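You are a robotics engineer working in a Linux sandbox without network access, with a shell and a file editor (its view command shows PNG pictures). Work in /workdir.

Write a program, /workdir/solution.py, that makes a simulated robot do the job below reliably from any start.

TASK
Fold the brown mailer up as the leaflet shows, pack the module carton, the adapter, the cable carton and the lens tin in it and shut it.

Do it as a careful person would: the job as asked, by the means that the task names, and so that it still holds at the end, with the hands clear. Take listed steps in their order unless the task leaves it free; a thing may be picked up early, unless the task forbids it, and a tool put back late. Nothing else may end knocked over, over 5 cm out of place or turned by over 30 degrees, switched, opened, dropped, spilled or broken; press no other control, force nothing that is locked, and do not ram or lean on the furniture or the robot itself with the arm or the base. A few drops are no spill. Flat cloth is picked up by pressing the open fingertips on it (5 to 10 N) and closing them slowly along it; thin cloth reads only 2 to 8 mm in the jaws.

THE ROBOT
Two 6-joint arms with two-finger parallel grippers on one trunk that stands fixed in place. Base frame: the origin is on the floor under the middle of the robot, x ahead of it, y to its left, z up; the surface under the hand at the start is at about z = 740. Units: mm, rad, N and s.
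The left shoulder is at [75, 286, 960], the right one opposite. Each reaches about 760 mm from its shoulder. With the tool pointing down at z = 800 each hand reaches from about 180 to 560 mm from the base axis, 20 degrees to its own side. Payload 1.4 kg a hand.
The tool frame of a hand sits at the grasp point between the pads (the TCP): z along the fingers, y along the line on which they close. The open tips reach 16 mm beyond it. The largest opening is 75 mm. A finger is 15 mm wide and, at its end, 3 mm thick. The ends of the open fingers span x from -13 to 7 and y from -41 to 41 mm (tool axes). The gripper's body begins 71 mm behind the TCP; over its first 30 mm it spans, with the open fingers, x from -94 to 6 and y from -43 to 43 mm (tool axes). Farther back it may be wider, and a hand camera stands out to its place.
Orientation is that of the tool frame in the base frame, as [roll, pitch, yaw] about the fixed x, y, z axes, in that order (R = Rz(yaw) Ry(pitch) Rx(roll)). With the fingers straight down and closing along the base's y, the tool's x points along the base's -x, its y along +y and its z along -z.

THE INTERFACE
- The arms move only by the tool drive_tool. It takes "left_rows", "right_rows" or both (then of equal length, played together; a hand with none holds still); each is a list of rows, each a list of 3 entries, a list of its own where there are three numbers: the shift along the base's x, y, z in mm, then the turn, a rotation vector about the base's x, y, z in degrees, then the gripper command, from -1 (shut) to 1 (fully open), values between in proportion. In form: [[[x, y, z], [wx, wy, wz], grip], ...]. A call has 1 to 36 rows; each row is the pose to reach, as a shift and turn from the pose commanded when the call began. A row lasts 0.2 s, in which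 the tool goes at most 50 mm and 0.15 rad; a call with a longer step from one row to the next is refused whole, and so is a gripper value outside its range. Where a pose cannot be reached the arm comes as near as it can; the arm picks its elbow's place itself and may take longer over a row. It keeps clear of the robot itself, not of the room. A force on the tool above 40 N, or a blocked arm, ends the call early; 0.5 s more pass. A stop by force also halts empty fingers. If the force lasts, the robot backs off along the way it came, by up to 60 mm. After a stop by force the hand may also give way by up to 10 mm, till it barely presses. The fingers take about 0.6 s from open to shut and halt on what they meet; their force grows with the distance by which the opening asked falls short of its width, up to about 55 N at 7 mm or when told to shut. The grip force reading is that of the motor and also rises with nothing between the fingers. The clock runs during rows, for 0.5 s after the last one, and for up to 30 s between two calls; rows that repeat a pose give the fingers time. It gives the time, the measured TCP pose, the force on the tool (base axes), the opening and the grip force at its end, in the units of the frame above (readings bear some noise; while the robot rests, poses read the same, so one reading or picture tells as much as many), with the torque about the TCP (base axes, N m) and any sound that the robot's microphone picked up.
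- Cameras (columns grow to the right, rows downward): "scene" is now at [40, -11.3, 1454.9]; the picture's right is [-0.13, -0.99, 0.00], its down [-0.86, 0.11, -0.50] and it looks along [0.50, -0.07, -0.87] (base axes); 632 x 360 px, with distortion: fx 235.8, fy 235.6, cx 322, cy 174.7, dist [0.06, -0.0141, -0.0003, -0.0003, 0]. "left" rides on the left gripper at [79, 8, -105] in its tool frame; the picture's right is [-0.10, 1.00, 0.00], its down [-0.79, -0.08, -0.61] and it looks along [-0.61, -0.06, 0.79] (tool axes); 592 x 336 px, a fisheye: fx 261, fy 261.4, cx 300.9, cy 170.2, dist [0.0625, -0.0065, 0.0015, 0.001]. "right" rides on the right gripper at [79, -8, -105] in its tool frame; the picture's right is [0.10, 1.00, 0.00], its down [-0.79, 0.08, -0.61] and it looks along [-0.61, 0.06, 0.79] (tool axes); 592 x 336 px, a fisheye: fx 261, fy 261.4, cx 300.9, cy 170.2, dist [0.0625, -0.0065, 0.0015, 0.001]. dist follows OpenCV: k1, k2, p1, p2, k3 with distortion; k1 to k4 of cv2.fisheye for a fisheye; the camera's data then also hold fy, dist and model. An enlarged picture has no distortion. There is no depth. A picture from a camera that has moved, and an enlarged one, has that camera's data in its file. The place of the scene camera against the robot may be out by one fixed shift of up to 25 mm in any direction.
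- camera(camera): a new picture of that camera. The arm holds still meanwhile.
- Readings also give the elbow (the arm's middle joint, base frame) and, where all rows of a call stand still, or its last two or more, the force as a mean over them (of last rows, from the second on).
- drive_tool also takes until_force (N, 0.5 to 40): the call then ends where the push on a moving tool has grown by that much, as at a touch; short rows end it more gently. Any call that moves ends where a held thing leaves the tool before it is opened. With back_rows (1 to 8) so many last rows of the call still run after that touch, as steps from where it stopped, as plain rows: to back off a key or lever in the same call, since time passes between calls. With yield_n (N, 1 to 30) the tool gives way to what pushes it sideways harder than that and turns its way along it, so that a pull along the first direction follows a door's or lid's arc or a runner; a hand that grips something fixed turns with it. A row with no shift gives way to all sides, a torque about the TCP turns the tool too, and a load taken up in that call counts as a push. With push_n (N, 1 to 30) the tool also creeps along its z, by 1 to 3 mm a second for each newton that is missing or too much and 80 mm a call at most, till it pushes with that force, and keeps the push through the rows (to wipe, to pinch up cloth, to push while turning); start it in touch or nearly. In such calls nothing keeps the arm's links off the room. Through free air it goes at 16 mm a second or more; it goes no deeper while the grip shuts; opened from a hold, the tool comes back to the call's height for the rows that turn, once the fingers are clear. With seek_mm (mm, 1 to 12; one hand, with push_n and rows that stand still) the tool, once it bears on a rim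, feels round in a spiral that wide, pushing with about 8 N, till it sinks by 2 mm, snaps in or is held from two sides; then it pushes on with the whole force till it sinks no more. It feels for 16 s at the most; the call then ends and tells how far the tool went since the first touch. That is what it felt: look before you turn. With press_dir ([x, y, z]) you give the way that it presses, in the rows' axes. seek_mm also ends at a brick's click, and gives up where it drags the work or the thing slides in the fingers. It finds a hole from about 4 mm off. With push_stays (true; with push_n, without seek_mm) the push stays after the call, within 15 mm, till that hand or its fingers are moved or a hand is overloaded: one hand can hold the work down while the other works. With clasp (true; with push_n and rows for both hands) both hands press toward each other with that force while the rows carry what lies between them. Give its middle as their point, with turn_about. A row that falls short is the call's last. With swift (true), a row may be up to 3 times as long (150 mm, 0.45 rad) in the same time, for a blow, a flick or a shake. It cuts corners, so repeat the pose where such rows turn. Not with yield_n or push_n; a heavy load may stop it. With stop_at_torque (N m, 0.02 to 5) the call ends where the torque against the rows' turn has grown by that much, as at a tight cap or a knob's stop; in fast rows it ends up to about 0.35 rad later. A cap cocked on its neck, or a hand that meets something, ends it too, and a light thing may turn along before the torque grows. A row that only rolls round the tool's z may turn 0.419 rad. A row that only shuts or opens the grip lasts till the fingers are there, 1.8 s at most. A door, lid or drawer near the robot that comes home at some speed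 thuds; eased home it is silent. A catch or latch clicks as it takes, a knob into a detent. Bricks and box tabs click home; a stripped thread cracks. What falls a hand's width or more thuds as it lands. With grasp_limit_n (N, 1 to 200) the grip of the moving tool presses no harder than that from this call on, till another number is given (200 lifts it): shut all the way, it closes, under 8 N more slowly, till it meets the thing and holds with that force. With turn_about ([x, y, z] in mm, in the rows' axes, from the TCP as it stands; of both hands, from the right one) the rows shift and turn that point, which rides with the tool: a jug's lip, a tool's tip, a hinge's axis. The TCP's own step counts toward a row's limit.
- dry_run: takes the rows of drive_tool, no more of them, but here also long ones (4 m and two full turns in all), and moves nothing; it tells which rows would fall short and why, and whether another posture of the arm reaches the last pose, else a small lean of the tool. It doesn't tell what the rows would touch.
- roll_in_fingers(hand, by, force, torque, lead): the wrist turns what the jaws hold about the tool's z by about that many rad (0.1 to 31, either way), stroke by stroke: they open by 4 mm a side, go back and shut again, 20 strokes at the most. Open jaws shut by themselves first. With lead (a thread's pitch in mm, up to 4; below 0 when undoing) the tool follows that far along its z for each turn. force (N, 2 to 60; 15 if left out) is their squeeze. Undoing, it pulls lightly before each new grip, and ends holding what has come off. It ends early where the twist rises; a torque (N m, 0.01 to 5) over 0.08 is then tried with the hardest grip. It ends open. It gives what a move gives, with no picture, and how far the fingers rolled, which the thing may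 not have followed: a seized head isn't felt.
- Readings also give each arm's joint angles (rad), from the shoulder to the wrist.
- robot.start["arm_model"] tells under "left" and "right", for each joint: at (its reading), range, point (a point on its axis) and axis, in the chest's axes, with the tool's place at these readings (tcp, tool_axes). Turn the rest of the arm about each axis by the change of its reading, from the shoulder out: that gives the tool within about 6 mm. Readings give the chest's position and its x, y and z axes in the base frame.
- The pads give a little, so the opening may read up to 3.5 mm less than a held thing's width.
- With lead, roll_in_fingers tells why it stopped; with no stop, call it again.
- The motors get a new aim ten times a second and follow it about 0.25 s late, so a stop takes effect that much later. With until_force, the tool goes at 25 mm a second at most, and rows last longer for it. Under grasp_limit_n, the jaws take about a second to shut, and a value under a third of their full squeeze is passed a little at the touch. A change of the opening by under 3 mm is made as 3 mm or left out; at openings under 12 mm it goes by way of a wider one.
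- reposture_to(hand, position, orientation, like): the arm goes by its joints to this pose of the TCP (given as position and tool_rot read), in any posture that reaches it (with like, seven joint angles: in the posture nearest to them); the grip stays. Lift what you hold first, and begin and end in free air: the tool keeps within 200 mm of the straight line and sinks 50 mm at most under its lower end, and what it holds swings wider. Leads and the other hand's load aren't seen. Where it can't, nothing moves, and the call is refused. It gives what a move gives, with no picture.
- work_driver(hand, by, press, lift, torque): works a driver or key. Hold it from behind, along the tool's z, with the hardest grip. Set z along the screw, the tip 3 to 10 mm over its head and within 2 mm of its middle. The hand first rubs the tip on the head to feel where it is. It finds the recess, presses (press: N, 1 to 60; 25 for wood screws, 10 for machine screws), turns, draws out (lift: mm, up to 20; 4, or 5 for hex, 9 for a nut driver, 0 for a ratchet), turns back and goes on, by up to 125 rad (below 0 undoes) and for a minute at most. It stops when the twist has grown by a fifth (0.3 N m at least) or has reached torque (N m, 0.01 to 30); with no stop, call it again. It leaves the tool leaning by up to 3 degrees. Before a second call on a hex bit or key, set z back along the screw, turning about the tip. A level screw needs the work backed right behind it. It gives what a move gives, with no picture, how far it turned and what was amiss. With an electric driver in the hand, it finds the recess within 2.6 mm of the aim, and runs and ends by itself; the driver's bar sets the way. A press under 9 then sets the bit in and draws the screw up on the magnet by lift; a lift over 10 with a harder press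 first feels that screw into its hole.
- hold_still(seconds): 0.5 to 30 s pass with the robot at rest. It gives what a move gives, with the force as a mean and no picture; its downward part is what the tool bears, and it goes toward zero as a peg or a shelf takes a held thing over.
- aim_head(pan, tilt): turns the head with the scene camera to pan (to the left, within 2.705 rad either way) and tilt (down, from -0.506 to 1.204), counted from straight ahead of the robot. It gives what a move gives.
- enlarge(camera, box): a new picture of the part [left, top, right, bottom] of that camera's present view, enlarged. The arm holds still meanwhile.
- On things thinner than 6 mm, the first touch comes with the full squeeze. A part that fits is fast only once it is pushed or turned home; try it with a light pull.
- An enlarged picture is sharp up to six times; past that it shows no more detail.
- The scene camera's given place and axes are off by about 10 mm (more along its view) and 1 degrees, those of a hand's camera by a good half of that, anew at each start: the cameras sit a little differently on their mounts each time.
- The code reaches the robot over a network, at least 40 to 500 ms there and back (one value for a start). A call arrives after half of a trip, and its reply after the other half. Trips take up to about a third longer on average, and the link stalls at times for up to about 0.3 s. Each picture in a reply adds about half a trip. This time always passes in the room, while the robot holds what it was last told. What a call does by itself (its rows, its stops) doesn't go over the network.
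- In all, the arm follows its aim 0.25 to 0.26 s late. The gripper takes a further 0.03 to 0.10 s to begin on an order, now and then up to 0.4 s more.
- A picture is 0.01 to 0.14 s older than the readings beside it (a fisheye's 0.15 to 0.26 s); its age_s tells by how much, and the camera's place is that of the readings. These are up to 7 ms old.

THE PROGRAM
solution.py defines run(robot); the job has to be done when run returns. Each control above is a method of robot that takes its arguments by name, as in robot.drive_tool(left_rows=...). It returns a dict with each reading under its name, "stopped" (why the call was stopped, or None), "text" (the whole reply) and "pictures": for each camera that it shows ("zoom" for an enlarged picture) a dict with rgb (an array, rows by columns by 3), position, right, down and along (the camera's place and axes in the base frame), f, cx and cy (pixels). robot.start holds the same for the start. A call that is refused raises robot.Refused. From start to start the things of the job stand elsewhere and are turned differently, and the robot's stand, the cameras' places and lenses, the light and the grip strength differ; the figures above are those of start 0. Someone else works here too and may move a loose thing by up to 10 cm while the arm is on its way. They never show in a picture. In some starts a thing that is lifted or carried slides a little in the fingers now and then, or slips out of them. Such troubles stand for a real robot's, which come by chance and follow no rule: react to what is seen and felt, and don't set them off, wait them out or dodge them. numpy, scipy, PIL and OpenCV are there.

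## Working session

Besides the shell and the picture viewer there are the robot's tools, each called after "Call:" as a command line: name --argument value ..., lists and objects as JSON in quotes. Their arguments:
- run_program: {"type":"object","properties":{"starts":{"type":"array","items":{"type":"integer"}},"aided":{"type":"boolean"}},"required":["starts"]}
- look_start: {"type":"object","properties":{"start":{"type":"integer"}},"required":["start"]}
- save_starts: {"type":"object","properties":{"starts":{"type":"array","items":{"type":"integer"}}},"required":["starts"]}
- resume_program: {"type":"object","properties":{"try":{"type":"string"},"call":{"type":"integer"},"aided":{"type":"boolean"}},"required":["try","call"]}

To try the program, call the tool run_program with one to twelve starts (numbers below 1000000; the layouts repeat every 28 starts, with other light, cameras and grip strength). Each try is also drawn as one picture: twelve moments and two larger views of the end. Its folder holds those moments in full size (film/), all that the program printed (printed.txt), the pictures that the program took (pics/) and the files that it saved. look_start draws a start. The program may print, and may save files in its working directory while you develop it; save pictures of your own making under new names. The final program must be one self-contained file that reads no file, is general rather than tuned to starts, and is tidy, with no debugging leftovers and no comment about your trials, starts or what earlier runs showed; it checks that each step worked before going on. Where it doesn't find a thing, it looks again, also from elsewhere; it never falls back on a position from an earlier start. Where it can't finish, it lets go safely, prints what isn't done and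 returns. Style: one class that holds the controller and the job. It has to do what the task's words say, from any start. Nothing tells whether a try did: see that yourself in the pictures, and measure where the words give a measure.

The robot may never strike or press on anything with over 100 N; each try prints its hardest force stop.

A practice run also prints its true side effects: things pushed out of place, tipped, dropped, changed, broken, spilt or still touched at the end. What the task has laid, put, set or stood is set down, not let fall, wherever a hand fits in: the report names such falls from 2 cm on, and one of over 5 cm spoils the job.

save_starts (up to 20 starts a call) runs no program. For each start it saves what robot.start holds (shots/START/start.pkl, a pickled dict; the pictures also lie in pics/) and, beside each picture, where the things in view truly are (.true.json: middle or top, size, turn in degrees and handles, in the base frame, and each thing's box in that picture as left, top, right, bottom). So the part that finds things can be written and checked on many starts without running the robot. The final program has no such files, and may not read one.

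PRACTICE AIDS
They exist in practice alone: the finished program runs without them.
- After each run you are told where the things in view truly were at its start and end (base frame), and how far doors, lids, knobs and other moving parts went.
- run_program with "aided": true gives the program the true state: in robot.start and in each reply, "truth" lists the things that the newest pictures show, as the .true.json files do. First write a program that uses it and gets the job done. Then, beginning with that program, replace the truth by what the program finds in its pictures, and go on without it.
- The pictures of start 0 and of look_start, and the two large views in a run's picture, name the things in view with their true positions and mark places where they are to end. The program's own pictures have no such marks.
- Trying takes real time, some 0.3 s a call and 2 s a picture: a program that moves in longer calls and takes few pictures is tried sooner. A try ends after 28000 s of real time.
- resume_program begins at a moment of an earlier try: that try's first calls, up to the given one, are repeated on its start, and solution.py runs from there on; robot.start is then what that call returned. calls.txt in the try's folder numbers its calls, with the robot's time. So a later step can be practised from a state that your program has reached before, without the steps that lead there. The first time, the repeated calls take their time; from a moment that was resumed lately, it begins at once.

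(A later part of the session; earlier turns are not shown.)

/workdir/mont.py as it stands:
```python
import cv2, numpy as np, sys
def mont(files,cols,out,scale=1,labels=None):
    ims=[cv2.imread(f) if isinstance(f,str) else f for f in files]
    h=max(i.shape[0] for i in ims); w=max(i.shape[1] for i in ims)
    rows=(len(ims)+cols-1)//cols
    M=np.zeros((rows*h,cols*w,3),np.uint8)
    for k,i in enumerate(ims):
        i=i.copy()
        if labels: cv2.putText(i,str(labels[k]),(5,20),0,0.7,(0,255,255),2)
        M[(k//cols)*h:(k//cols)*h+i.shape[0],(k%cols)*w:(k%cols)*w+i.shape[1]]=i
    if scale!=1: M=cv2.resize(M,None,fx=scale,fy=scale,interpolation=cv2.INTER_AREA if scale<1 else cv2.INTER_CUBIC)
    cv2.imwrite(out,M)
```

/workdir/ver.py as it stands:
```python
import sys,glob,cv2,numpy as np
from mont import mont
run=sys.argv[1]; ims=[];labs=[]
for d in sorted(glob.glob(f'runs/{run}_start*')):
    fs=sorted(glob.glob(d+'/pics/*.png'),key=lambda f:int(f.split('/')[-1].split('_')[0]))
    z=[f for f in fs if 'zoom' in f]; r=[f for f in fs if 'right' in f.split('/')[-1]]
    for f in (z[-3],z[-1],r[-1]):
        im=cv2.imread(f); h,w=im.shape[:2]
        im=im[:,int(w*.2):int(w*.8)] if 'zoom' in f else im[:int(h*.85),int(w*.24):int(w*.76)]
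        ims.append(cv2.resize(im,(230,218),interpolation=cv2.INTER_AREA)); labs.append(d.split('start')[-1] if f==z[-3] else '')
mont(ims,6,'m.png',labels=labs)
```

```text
truly, at the start (base frame, mm): brown mailer middle [449.0, 66.0, 741.0], turned -94.0 degrees; module carton middle [530.0, 408.0, 752.0], turned -109.0 degrees; brown mailer inside top [453.0, 66.0, 743.0], turned -94.0 degrees; adapter middle [663.0, 355.0, 749.0], turned 122.0 degrees; cable carton middle [625.0, -182.0, 748.0], turned -25.0 degrees; lens tin middle [552.0, -140.0, 750.0], turned -57.0 degrees; power lead middle [455.0, 508.0, 742.0]; power lead middle [455.0, 603.0, 742.0]; brown mailer right inner wall middle [435.0, -125.0, 741.0], turned to 0.0 degrees (shut 90.0, open 0.0); brown mailer right wall top middle [437.0, -93.0, 741.0], turned to 0.0 degrees (shut 90.0, open 0.0); brown mailer left inner wall middle [464.0, 257.0, 741.0], turned to 0.0 degrees (shut 90.0, open 0.0); brown mailer left front ear middle [374.0, 192.0, 741.0], turned to -0.0 degrees (shut 90.0, open 0.0); power plug middle [569.0, 484.0, 746.0], turned -90.0 degrees; power plug middle [569.0, 532.0, 746.0], turned -90.0 degrees; power plug middle [569.0, 579.0, 746.0], turned -90.0 degrees; brown mailer right front ear middle [356.0, -47.0, 741.0], turned to -0.0 degrees (shut 90.0, open 0.0)
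truly, at the end (base frame, mm): brown mailer middle [421.0, -1.0, 741.0], turned -89.0 degrees; adapter middle [399.0, 29.0, 752.0], turned -180.0 degrees; cable carton middle [448.0, -38.0, 751.0], turned 178.0 degrees; power lead middle [455.0, 508.0, 742.0]; power lead middle [455.0, 603.0, 742.0]; brown mailer right wall top middle [422.0, -96.0, 799.0], turned to 90.7 degrees (shut 90.0, open 0.0); brown mailer right front ear middle [390.0, -96.0, 769.0], turned to 89.5 degrees (shut 90.0, open 0.0); brown mailer left wall top middle [420.0, 95.0, 800.0], turned to 88.7 degrees (shut 90.0, open 0.0); brown mailer left front ear middle [388.0, 94.0, 769.0], turned to 89.5 degrees (shut 90.0, open 0.0); brown mailer right outer wall middle [422.0, -99.0, 771.0], turned to 89.5 degrees (shut 90.0, open 0.0); power plug middle [569.0, 484.0, 746.0], turned -90.0 degrees; brown mailer left outer wall middle [420.0, 98.0, 771.0], turned to 89.6 degrees (shut 90.0, open 0.0); brown mailer right inner wall middle [422.0, -92.0, 771.0], turned to 88.6 degrees (shut 90.0, open 0.0); brown mailer right lid wing middle [422.0, -85.0, 776.0], turned to 96.7 degrees (shut 90.0, open 0.0); brown mailer left inner wall middle [420.0, 91.0, 771.0], turned to 91.5 degrees (shut 90.0, open 0.0); brown mailer left lid wing middle [421.0, 84.0, 776.0], turned to 96.5 degrees (shut 90.0, open 0.0)
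truly, parts that move: brown mailer right inner wall turns from 90 (shut) to 0 (open) degrees: 0 at the start, -1 to 99.3 on the way, 88.6 at the end; brown mailer right wall top turns from 90 (shut) to 0 (open) degrees: 0 at the start, -0.1 to 112.7 on the way, 90.7 at the end; brown mailer left inner wall turns from 90 (shut) to 0 (open) degrees: 0 at the start, -2.2 to 108.2 on the way, 91.5 at the end; brown mailer left front ear turns from 90 (shut) to 0 (open) degrees: -0 at the start, -19.6 to 149.2 on the way, 89.5 at the end; brown mailer right front ear turns from 90 (shut) to 0 (open) degrees: -0 at the start, -19.6 to 150.4 on the way, 89.5 at the end; brown mailer left wall top turns from 90 (shut) to 0 (open) degrees: 0 at the start, 0 to 112.4 on the way, 88.7 at the end; brown mailer left outer wall turns from 90 (shut) to 0 (open) degrees: -0 at the start, -0 to 90.5 on the way, 89.6 at the end; brown mailer front wall turns from 90 (shut) to 0 (open) degrees: 0 at the start, -0.1 to 143.4 on the way, 89.3 at the end
The mailer is folded, packed and shut.

start 223: the program ran to its end; ended at 928 s after 435 calls; force stops 0; side effects: none; picture: runs/101_start223/film.png
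truly, at the start (base frame, mm): brown mailer middle [410.0, -9.0, 741.0], turned -69.0 degrees; module carton middle [495.0, 318.0, 752.0], turned 120.0 degrees; brown mailer inside top [414.0, -7.0, 743.0], turned -69.0 degrees; adapter middle [598.0, 270.0, 749.0], turned -57.0 degrees; cable carton middle [584.0, -377.0, 748.0], turned 13.0 degrees; lens tin middle [455.0, -285.0, 750.0], turned -86.0 degrees; brown mailer left wall top middle [353.0, 141.0, 741.0], turned to 0.0 degrees (shut 90.0, open 0.0); brown mailer left inner wall middle [341.0, 170.0, 741.0], turned to 0.0 degrees (shut 90.0, open 0.0); brown mailer left outer wall middle [364.0, 110.0, 741.0], turned to -0.0 degrees (shut 90.0, open 0.0); brown mailer left front ear middle [289.0, 73.0, 741.0], turned to -0.0 degrees (shut 90.0, open 0.0); brown mailer front wall middle [331.0, -39.0, 741.0], turned to 0.0 degrees (shut 90.0, open 0.0); brown mailer right front ear middle [375.0, -151.0, 741.0], turned to -0.0 degrees (shut 90.0, open 0.0); brown mailer left back ear middle [446.0, 134.0, 741.0], turned to 0.0 degrees (shut 90.0, open 0.0); brown mailer right outer wall middle [456.0, -127.0, 741.0], turned to -0.0 degrees (shut 90.0, open 0.0); brown mailer right wall top middle [468.0, -158.0, 741.0], turned to 0.0 degrees (shut 90.0, open 0.0); brown mailer right inner wall middle [479.0, -187.0, 741.0], turned to 0.0 degrees (shut 90.0, open 0.0)
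truly, at the end (base frame, mm): brown mailer middle [374.0, -3.0, 741.0], turned -89.0 degrees; adapter middle [355.0, 24.0, 752.0], turned 1.0 degrees; lens tin middle [362.0, -42.0, 753.0], turned -73.0 degrees; power lead middle [405.0, 457.0, 742.0]; power lead middle [405.0, 552.0, 742.0]; power plug middle [519.0, 434.0, 746.0], turned -90.0 degrees; power plug middle [519.0, 482.0, 746.0], turned -90.0 degrees; brown mailer left wall top middle [373.0, 92.0, 799.0], turned to 94.1 degrees (shut 90.0, open 0.0); brown mailer left front ear middle [341.0, 91.0, 770.0], turned to 89.5 degrees (shut 90.0, open 0.0); brown mailer right wall top middle [376.0, -99.0, 800.0], turned to 82.7 degrees (shut 90.0, open 0.0); power plug middle [519.0, 529.0, 746.0], turned -90.0 degrees; brown mailer left outer wall middle [373.0, 95.0, 771.0], turned to 89.6 degrees (shut 90.0, open 0.0); brown mailer right front ear middle [344.0, -99.0, 770.0], turned to 89.5 degrees (shut 90.0, open 0.0); brown mailer left inner wall middle [373.0, 88.0, 771.0], turned to 86.0 degrees (shut 90.0, open 0.0); brown mailer right outer wall middle [376.0, -102.0, 771.0], turned to 89.6 degrees (shut 90.0, open 0.0); brown mailer left lid wing middle [373.0, 82.0, 776.0], turned to 95.4 degrees (shut 90.0, open 0.0)
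truly, parts that move: brown mailer left wall top turns from 90 (shut) to 0 (open) degrees: 0 at the start, 0 to 112.7 on the way, 94.1 at the end; brown mailer left inner wall turns from 90 (shut) to 0 (open) degrees: 0 at the start, -0.3 to 99 on the way, 86 at the end; brown mailer left outer wall turns from 90 (shut) to 0 (open) degrees: -0 at the start, -0 to 90.5 on the way, 89.6 at the end; brown mailer left front ear turns from 90 (shut) to 0 (open) degrees: -0 at the start, -13.5 to 147.1 on the way, 89.5 at the end; brown mailer front wall turns from 90 (shut) to 0 (open) degrees: 0 at the start, -0.1 to 141.3 on the way, 89.2 at the end; brown mailer right front ear turns from 90 (shut) to 0 (open) degrees: -0 at the start, -13.5 to 148.3 on the way, 89.5 at the end; brown mailer left back ear turns from 90 (shut) to 0 (open) degrees: 0 at the start, -18.7 to 157.4 on the way, 89.5 at the end; brown mailer right outer wall turns from 90 (shut) to 0 (open) degrees: -0 at the start, -0 to 90.4 on the way, 89.6 at the end
The mailer is folded, packed and shut.

start 224: the program ran to its end; ended at 1089 s after 544 calls; force stops 1, the hardest at 40 N; side effects: none; picture: runs/101_start224/film.png
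truly, at the start (base frame, mm): brown mailer middle [531.0, -45.0, 741.0], turned 105.0 degrees; module carton middle [432.0, 346.0, 752.0], turned -134.0 degrees; brown mailer inside top [527.0, -46.0, 743.0], turned 105.0 degrees; adapter middle [611.0, 278.0, 749.0], turned -99.0 degrees; cable carton middle [369.0, -280.0, 748.0], turned -149.0 degrees; lens tin middle [402.0, -369.0, 750.0], turned 123.0 degrees; brown mailer right lid wing middle [339.0, 18.0, 741.0], turned to 0.0 degrees (shut 90.0, open 0.0); brown mailer right back ear middle [419.0, 50.0, 741.0], turned to 0.0 degrees (shut 90.0, open 0.0); brown mailer tuck flap middle [289.0, -107.0, 741.0], turned to -0.0 degrees (shut 90.0, open 0.0); brown mailer right inner wall middle [483.0, 141.0, 741.0], turned to 0.0 degrees (shut 90.0, open 0.0); brown mailer right wall top middle [491.0, 110.0, 741.0], turned to 0.0 degrees (shut 90.0, open 0.0); brown mailer lid middle [367.0, -87.0, 741.0], turned to -0.0 degrees (shut 90.0, open 0.0); brown mailer left lid wing middle [393.0, -192.0, 741.0], turned to 0.0 degrees (shut 90.0, open 0.0); brown mailer right outer wall middle [499.0, 79.0, 741.0], turned to -0.0 degrees (shut 90.0, open 0.0); brown mailer back wall middle [448.0, -66.0, 741.0], turned to -0.0 degrees (shut 90.0, open 0.0); brown mailer left back ear middle [479.0, -182.0, 741.0], turned to 0.0 degrees (shut 90.0, open 0.0)
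truly, at the end (base frame, mm): brown mailer middle [369.0, -13.0, 741.0], turned -88.0 degrees; adapter middle [351.0, 16.0, 752.0], turned 2.0 degrees; cable carton middle [396.0, -49.0, 751.0], turned 3.0 degrees; lens tin middle [359.0, -52.0, 753.0], turned 113.0 degrees; power lead middle [405.0, 507.0, 742.0]; power lead middle [405.0, 602.0, 742.0]; brown mailer right wall top middle [372.0, -109.0, 800.0], turned to 84.0 degrees (shut 90.0, open 0.0); power plug middle [519.0, 483.0, 746.0], turned -90.0 degrees; brown mailer right front ear middle [340.0, -110.0, 769.0], turned to 89.5 degrees (shut 90.0, open 0.0); brown mailer right outer wall middle [373.0, -112.0, 771.0], turned to 89.5 degrees (shut 90.0, open 0.0); power plug middle [519.0, 532.0, 746.0], turned -90.0 degrees; brown mailer right inner wall middle [372.0, -105.0, 772.0], turned to 95.3 degrees (shut 90.0, open 0.0); brown mailer right lid wing middle [372.0, -98.0, 776.0], turned to 95.2 degrees (shut 90.0, open 0.0); brown mailer left wall top middle [365.0, 82.0, 799.0], turned to 92.3 degrees (shut 90.0, open 0.0); brown mailer left front ear middle [333.0, 80.0, 769.0], turned to 89.5 degrees (shut 90.0, open 0.0); brown mailer left outer wall middle [365.0, 85.0, 771.0], turned to 89.6 degrees (shut 90.0, open 0.0)
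truly, parts that move: brown mailer right lid wing turns from 90 (shut) to 0 (open) degrees: 0 at the start, -0.6 to 172 on the way, 95.2 at the end; brown mailer right back ear turns from 90 (shut) to 0 (open) degrees: 0 at the start, -29.2 to 159.2 on the way, 89.5 at the end; brown mailer tuck flap turns from 90 (shut) to 0 (open) degrees: -0 at the start, -0.2 to 121.2 on the way, 88.3 at the end; brown mailer right inner wall turns from 90 (shut) to 0 (open) degrees: 0 at the start, -0.2 to 99.2 on the way, 95.3 at the end; brown mailer right wall top turns from 90 (shut) to 0 (open) degrees: 0 at the start, 0 to 121.1 on the way, 84 at the end; brown mailer lid turns from 90 (shut) to 0 (open) degrees: -0 at the start, -8.4 to 91.3 on the way, 91.3 at the end; brown mailer left lid wing turns from 90 (shut) to 0 (open) degrees: 0 at the start, 0 to 172 on the way, 94.9 at the end; brown mailer right outer wall turns from 90 (shut) to 0 (open) degrees: -0 at the start, -0 to 90.4 on the way, 89.5 at the end
rolling the left wall: a move was cut short: stopped in row 4 (right hand): the force on the tool passed its limit at 40 N (the readings are from after the stop); the commanded pose is now the measured one
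The mailer is folded, packed and shut.

start 225: the program ran to its end; ended at 1205 s after 562 calls; force stops 0; side effects: none; picture: runs/101_start225/film.png
truly, at the start (base frame, mm): brown mailer middle [480.0, -51.0, 741.0], turned 58.0 degrees; module carton middle [521.0, 236.0, 752.0], turned -141.0 degrees; brown mailer inside top [476.0, -49.0, 743.0], turned 58.0 degrees; adapter middle [720.0, 74.0, 749.0], turned 66.0 degrees; cable carton middle [653.0, -279.0, 748.0], turned 140.0 degrees; lens tin middle [410.0, -397.0, 750.0], turned -25.0 degrees; brown mailer lid middle [336.0, 39.0, 741.0], turned to -0.0 degrees (shut 90.0, open 0.0); brown mailer tuck flap middle [268.0, 82.0, 741.0], turned to -0.0 degrees (shut 90.0, open 0.0); brown mailer right lid wing middle [393.0, 131.0, 741.0], turned to 0.0 degrees (shut 90.0, open 0.0); brown mailer back wall middle [407.0, -6.0, 741.0], turned to -0.0 degrees (shut 90.0, open 0.0); brown mailer left lid wing middle [278.0, -52.0, 741.0], turned to 0.0 degrees (shut 90.0, open 0.0); brown mailer right back ear middle [472.0, 95.0, 741.0], turned to 0.0 degrees (shut 90.0, open 0.0); brown mailer left back ear middle [345.0, -108.0, 741.0], turned to 0.0 degrees (shut 90.0, open 0.0); brown mailer right outer wall middle [548.0, 57.0, 741.0], turned to -0.0 degrees (shut 90.0, open 0.0); brown mailer right wall top middle [565.0, 84.0, 741.0], turned to 0.0 degrees (shut 90.0, open 0.0); brown mailer left outer wall middle [412.0, -159.0, 741.0], turned to -0.0 degrees (shut 90.0, open 0.0)
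truly, at the end (base frame, mm): brown mailer middle [420.0, -8.0, 741.0], turned -87.0 degrees; adapter middle [396.0, 22.0, 752.0], turned -178.0 degrees; cable carton middle [448.0, -41.0, 751.0], turned 2.0 degrees; power lead middle [455.0, 407.0, 742.0]; power lead middle [455.0, 502.0, 742.0]; brown mailer right wall top middle [425.0, -103.0, 800.0], turned to 89.7 degrees (shut 90.0, open 0.0); brown mailer right front ear middle [393.0, -105.0, 770.0], turned to 89.5 degrees (shut 90.0, open 0.0); brown mailer right outer wall middle [425.0, -106.0, 771.0], turned to 89.5 degrees (shut 90.0, open 0.0); brown mailer right inner wall middle [425.0, -99.0, 771.0], turned to 89.6 degrees (shut 90.0, open 0.0); power plug middle [569.0, 383.0, 746.0], turned -90.0 degrees; power plug middle [569.0, 432.0, 746.0], turned -90.0 degrees; brown mailer left wall top middle [416.0, 87.0, 799.0], turned to 92.0 degrees (shut 90.0, open 0.0); brown mailer right lid wing middle [425.0, -93.0, 776.0], turned to 95.7 degrees (shut 90.0, open 0.0); brown mailer left front ear middle [384.0, 85.0, 770.0], turned to 89.5 degrees (shut 90.0, open 0.0); power plug middle [569.0, 478.0, 746.0], turned -90.0 degrees; brown mailer left outer wall middle [416.0, 90.0, 771.0], turned to 89.6 degrees (shut 90.0, open 0.0)
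truly, parts that move: brown mailer lid turns from 90 (shut) to 0 (open) degrees: -0 at the start, -8.2 to 91.2 on the way, 91.2 at the end; brown mailer tuck flap turns from 90 (shut) to 0 (open) degrees: -0 at the start, -0.2 to 120.1 on the way, 88.4 at the end; brown mailer right lid wing turns from 90 (shut) to 0 (open) degrees: 0 at the start, -0.2 to 172 on the way, 95.7 at the end; brown mailer back wall turns from 90 (shut) to 0 (open) degrees: -0 at the start, -0 to 148.2 on the way, 91.2 at the end; brown mailer left lid wing turns from 90 (shut) to 0 (open) degrees: 0 at the start, 0 to 172 on the way, 95.8 at the end; brown mailer right back ear turns from 90 (shut) to 0 (open) degrees: 0 at the start, -27.8 to 157.7 on the way, 89.5 at the end; brown mailer left back ear turns from 90 (shut) to 0 (open) degrees: 0 at the start, -27.8 to 155.1 on the way, 89.5 at the end; brown mailer right outer wall turns from 90 (shut) to 0 (open) degrees: -0 at the start, -0 to 90.4 on the way, 89.5 at the end
The mailer is folded, packed and shut.

start 226: the program ran to its end; ended at 1074 s after 466 calls; force stops 0; side effects: none; picture: runs/101_start226/film.png
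truly, at the start (base frame, mm): brown mailer middle [387.0, 106.0, 741.0], turned -92.0 degrees; module carton middle [273.0, 311.0, 752.0], turned 36.0 degrees; brown mailer inside top [391.0, 106.0, 743.0], turned -92.0 degrees; adapter middle [570.0, 326.0, 749.0], turned 91.0 degrees; cable carton middle [593.0, -310.0, 748.0], turned 123.0 degrees; lens tin middle [362.0, -304.0, 750.0], turned 119.0 degrees; brown mailer right inner wall middle [379.0, -86.0, 741.0], turned to 0.0 degrees (shut 90.0, open 0.0); brown mailer right wall top middle [380.0, -54.0, 741.0], turned to 0.0 degrees (shut 90.0, open 0.0); brown mailer left front ear middle [308.0, 229.0, 741.0], turned to -0.0 degrees (shut 90.0, open 0.0); brown mailer right front ear middle [298.0, -10.0, 741.0], turned to -0.0 degrees (shut 90.0, open 0.0); brown mailer right outer wall middle [382.0, -22.0, 741.0], turned to -0.0 degrees (shut 90.0, open 0.0); brown mailer front wall middle [302.0, 109.0, 741.0], turned to 0.0 degrees (shut 90.0, open 0.0); brown mailer left outer wall middle [392.0, 233.0, 741.0], turned to -0.0 degrees (shut 90.0, open 0.0); brown mailer left wall top middle [394.0, 266.0, 741.0], turned to 0.0 degrees (shut 90.0, open 0.0); brown mailer right back ear middle [466.0, -17.0, 741.0], turned to 0.0 degrees (shut 90.0, open 0.0); brown mailer left inner wall middle [395.0, 297.0, 741.0], turned to 0.0 degrees (shut 90.0, open 0.0)
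truly, at the end (base frame, mm): brown mailer middle [407.0, 29.0, 741.0], turned -87.0 degrees; adapter middle [383.0, 57.0, 752.0], turned 3.0 degrees; power lead middle [355.0, 557.0, 742.0]; power plug middle [469.0, 533.0, 746.0], turned -90.0 degrees; power lead middle [355.0, 652.0, 742.0]; power plug middle [469.0, 582.0, 746.0], turned -90.0 degrees; brown mailer left wall top middle [402.0, 124.0, 800.0], turned to 85.7 degrees (shut 90.0, open 0.0); brown mailer left front ear middle [370.0, 122.0, 770.0], turned to 89.5 degrees (shut 90.0, open 0.0); brown mailer left outer wall middle [402.0, 128.0, 771.0], turned to 89.5 degrees (shut 90.0, open 0.0); brown mailer left inner wall middle [402.0, 120.0, 772.0], turned to 93.6 degrees (shut 90.0, open 0.0); brown mailer left lid wing middle [403.0, 114.0, 776.0], turned to 96.4 degrees (shut 90.0, open 0.0); power plug middle [469.0, 628.0, 746.0], turned -90.0 degrees; brown mailer right wall top middle [412.0, -66.0, 800.0], turned to 81.9 degrees (shut 90.0, open 0.0); brown mailer right front ear middle [380.0, -68.0, 770.0], turned to 89.5 degrees (shut 90.0, open 0.0); brown mailer right outer wall middle [412.0, -69.0, 771.0], turned to 89.6 degrees (shut 90.0, open 0.0); power plug middle [469.0, 677.0, 746.0], turned -90.0 degrees
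truly, parts that move: brown mailer right inner wall turns from 90 (shut) to 0 (open) degrees: 0 at the start, -1.8 to 109.7 on the way, 97.3 at the end; brown mailer right wall top turns from 90 (shut) to 0 (open) degrees: 0 at the start, 0 to 112.1 on the way, 81.9 at the end; brown mailer left front ear turns from 90 (shut) to 0 (open) degrees: -0 at the start, -12.9 to 145.7 on the way, 89.5 at the end; brown mailer right front ear turns from 90 (shut) to 0 (open) degrees: -0 at the start, -12.9 to 147.9 on the way, 89.5 at the end; brown mailer right outer wall turns from 90 (shut) to 0 (open) degrees: -0 at the start, -0 to 90.4 on the way, 89.6 at the end; brown mailer front wall turns from 90 (shut) to 0 (open) degrees: 0 at the start, 0 to 141 on the way, 89.2 at the end; brown mailer left outer wall turns from 90 (shut) to 0 (open) degrees: -0 at the start, -0 to 90.5 on the way, 89.5 at the end; brown mailer left wall top turns from 90 (shut) to 0 (open) degrees: 0 at the start, 0 to 111.9 on the way, 85.7 at the end
raising the front wall: the right hand has missed the card
The mailer is folded, packed and shut.

start 227: the program ran to its end; ended at 1138 s after 557 calls; force stops 0; side effects: none; picture: runs/101_start227/film.png
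truly, at the start (base frame, mm): brown mailer middle [529.0, 52.0, 741.0], turned 124.0 degrees; module carton middle [658.0, 346.0, 752.0], turned -87.0 degrees; brown mailer inside top [526.0, 50.0, 743.0], turned 124.0 degrees; adapter middle [515.0, 348.0, 749.0], turned 177.0 degrees; cable carton middle [536.0, -234.0, 748.0], turned -141.0 degrees; lens tin middle [376.0, -201.0, 750.0], turned 117.0 degrees; brown mailer tuck flap middle [322.0, -87.0, 741.0], turned to -0.0 degrees (shut 90.0, open 0.0); brown mailer right lid wing middle [327.0, 47.0, 741.0], turned to 0.0 degrees (shut 90.0, open 0.0); brown mailer lid middle [388.0, -43.0, 741.0], turned to -0.0 degrees (shut 90.0, open 0.0); brown mailer left lid wing middle [448.0, -133.0, 741.0], turned to 0.0 degrees (shut 90.0, open 0.0); brown mailer back wall middle [458.0, 4.0, 741.0], turned to -0.0 degrees (shut 90.0, open 0.0); brown mailer right back ear middle [393.0, 104.0, 741.0], turned to 0.0 degrees (shut 90.0, open 0.0); brown mailer left back ear middle [526.0, -95.0, 741.0], turned to 0.0 degrees (shut 90.0, open 0.0); brown mailer right outer wall middle [458.0, 158.0, 741.0], turned to -0.0 degrees (shut 90.0, open 0.0); power lead middle [455.0, 558.0, 742.0]; brown mailer right wall top middle [440.0, 185.0, 741.0], turned to 0.0 degrees (shut 90.0, open 0.0)
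truly, at the end (base frame, mm): brown mailer middle [415.0, 21.0, 741.0], turned -88.0 degrees; adapter middle [397.0, 49.0, 752.0], turned -178.0 degrees; power lead middle [455.0, 558.0, 742.0]; brown mailer left wall top middle [411.0, 116.0, 799.0], turned to 93.1 degrees (shut 90.0, open 0.0); brown mailer left front ear middle [379.0, 114.0, 769.0], turned to 89.5 degrees (shut 90.0, open 0.0); brown mailer left outer wall middle [411.0, 119.0, 771.0], turned to 89.6 degrees (shut 90.0, open 0.0); brown mailer left inner wall middle [411.0, 112.0, 771.0], turned to 87.3 degrees (shut 90.0, open 0.0); brown mailer left lid wing middle [412.0, 106.0, 776.0], turned to 95.5 degrees (shut 90.0, open 0.0); brown mailer right wall top middle [418.0, -75.0, 800.0], turned to 84.5 degrees (shut 90.0, open 0.0); brown mailer right front ear middle [387.0, -76.0, 769.0], turned to 89.5 degrees (shut 90.0, open 0.0); power lead middle [455.0, 653.0, 742.0]; brown mailer right outer wall middle [419.0, -78.0, 771.0], turned to 89.5 degrees (shut 90.0, open 0.0); brown mailer right inner wall middle [418.0, -71.0, 772.0], turned to 94.7 degrees (shut 90.0, open 0.0); brown mailer right lid wing middle [419.0, -64.0, 776.0], turned to 95.6 degrees (shut 90.0, open 0.0); power plug middle [569.0, 534.0, 746.0], turned -90.0 degrees; brown mailer right back ear middle [450.0, -73.0, 769.0], turned to 89.5 degrees (shut 90.0, open 0.0)
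truly, parts that move: brown mailer tuck flap turns from 90 (shut) to 0 (open) degrees: -0 at the start, -0.7 to 121.6 on the way, 88.2 at the end; brown mailer right lid wing turns from 90 (shut) to 0 (open) degrees: 0 at the start, -0.9 to 172 on the way, 95.6 at the end; brown mailer lid turns from 90 (shut) to 0 (open) degrees: -0 at the start, -8.9 to 91.4 on the way, 91.4 at the end; brown mailer left lid wing turns from 90 (shut) to 0 (open) degrees: 0 at the start, -0.8 to 172 on the way, 95.5 at the end; brown mailer back wall turns from 90 (shut) to 0 (open) degrees: -0 at the start, -0.1 to 144.7 on the way, 91 at the end; brown mailer right back ear turns from 90 (shut) to 0 (open) degrees: 0 at the start, -6.3 to 157.4 on the way, 89.5 at the end; brown mailer left back ear turns from 90 (shut) to 0 (open) degrees: 0 at the start, -19 to 154.8 on the way, 89.5 at the end; brown mailer right outer wall turns from 90 (shut) to 0 (open) degrees: -0 at the start, -0 to 90.4 on the way, 89.5 at the end
packing the adapter: the adapter is no longer where it was
The mailer is folded, packed and shut.
```

```bash
cd /workdir && cp solution.py final_v3.py && python3 ver.py 101
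```

```text
(no output)
```

View /workdir/m.png

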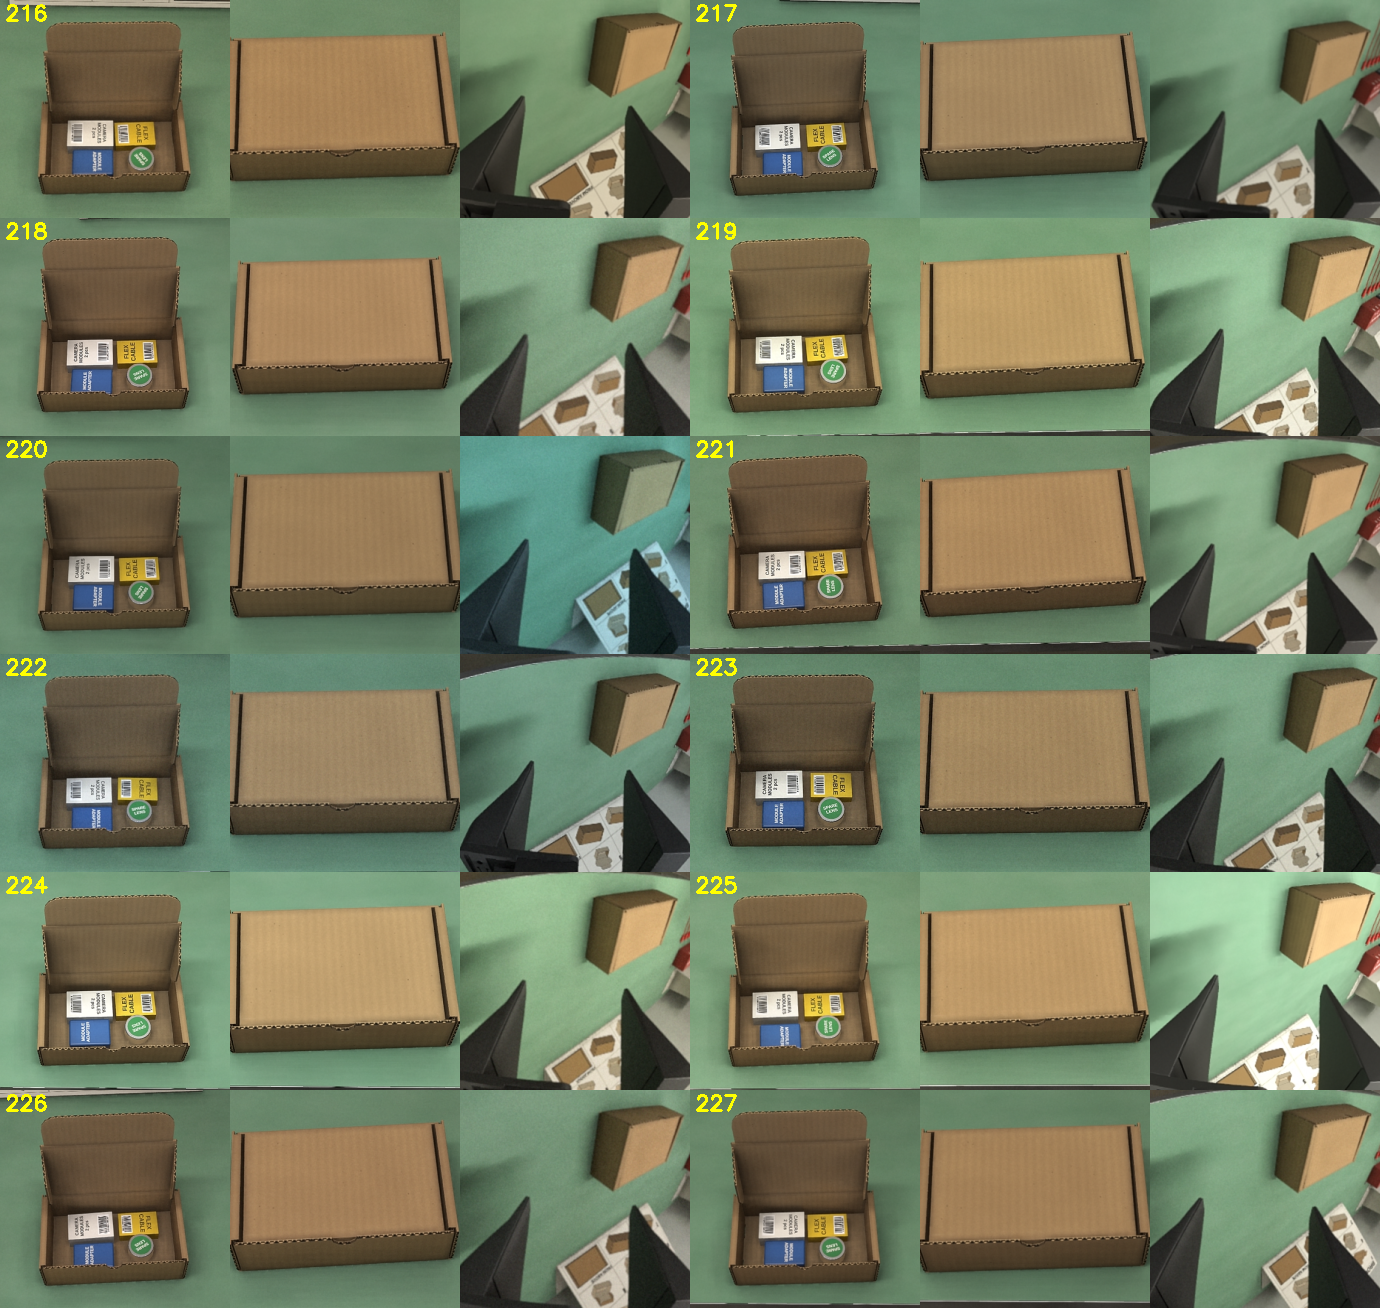

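```bash
cd /workdir && cmp solution.py runs/101_start227/solution.py && echo same; grep -nE "open\(|truth|pickle|self\.(note|tell|mark)\(" solution.py; grep -c "^class" solution.py; tail -4 solution.py
```

```text
same
2


def run(robot):
    Packer(robot).do_job()
```

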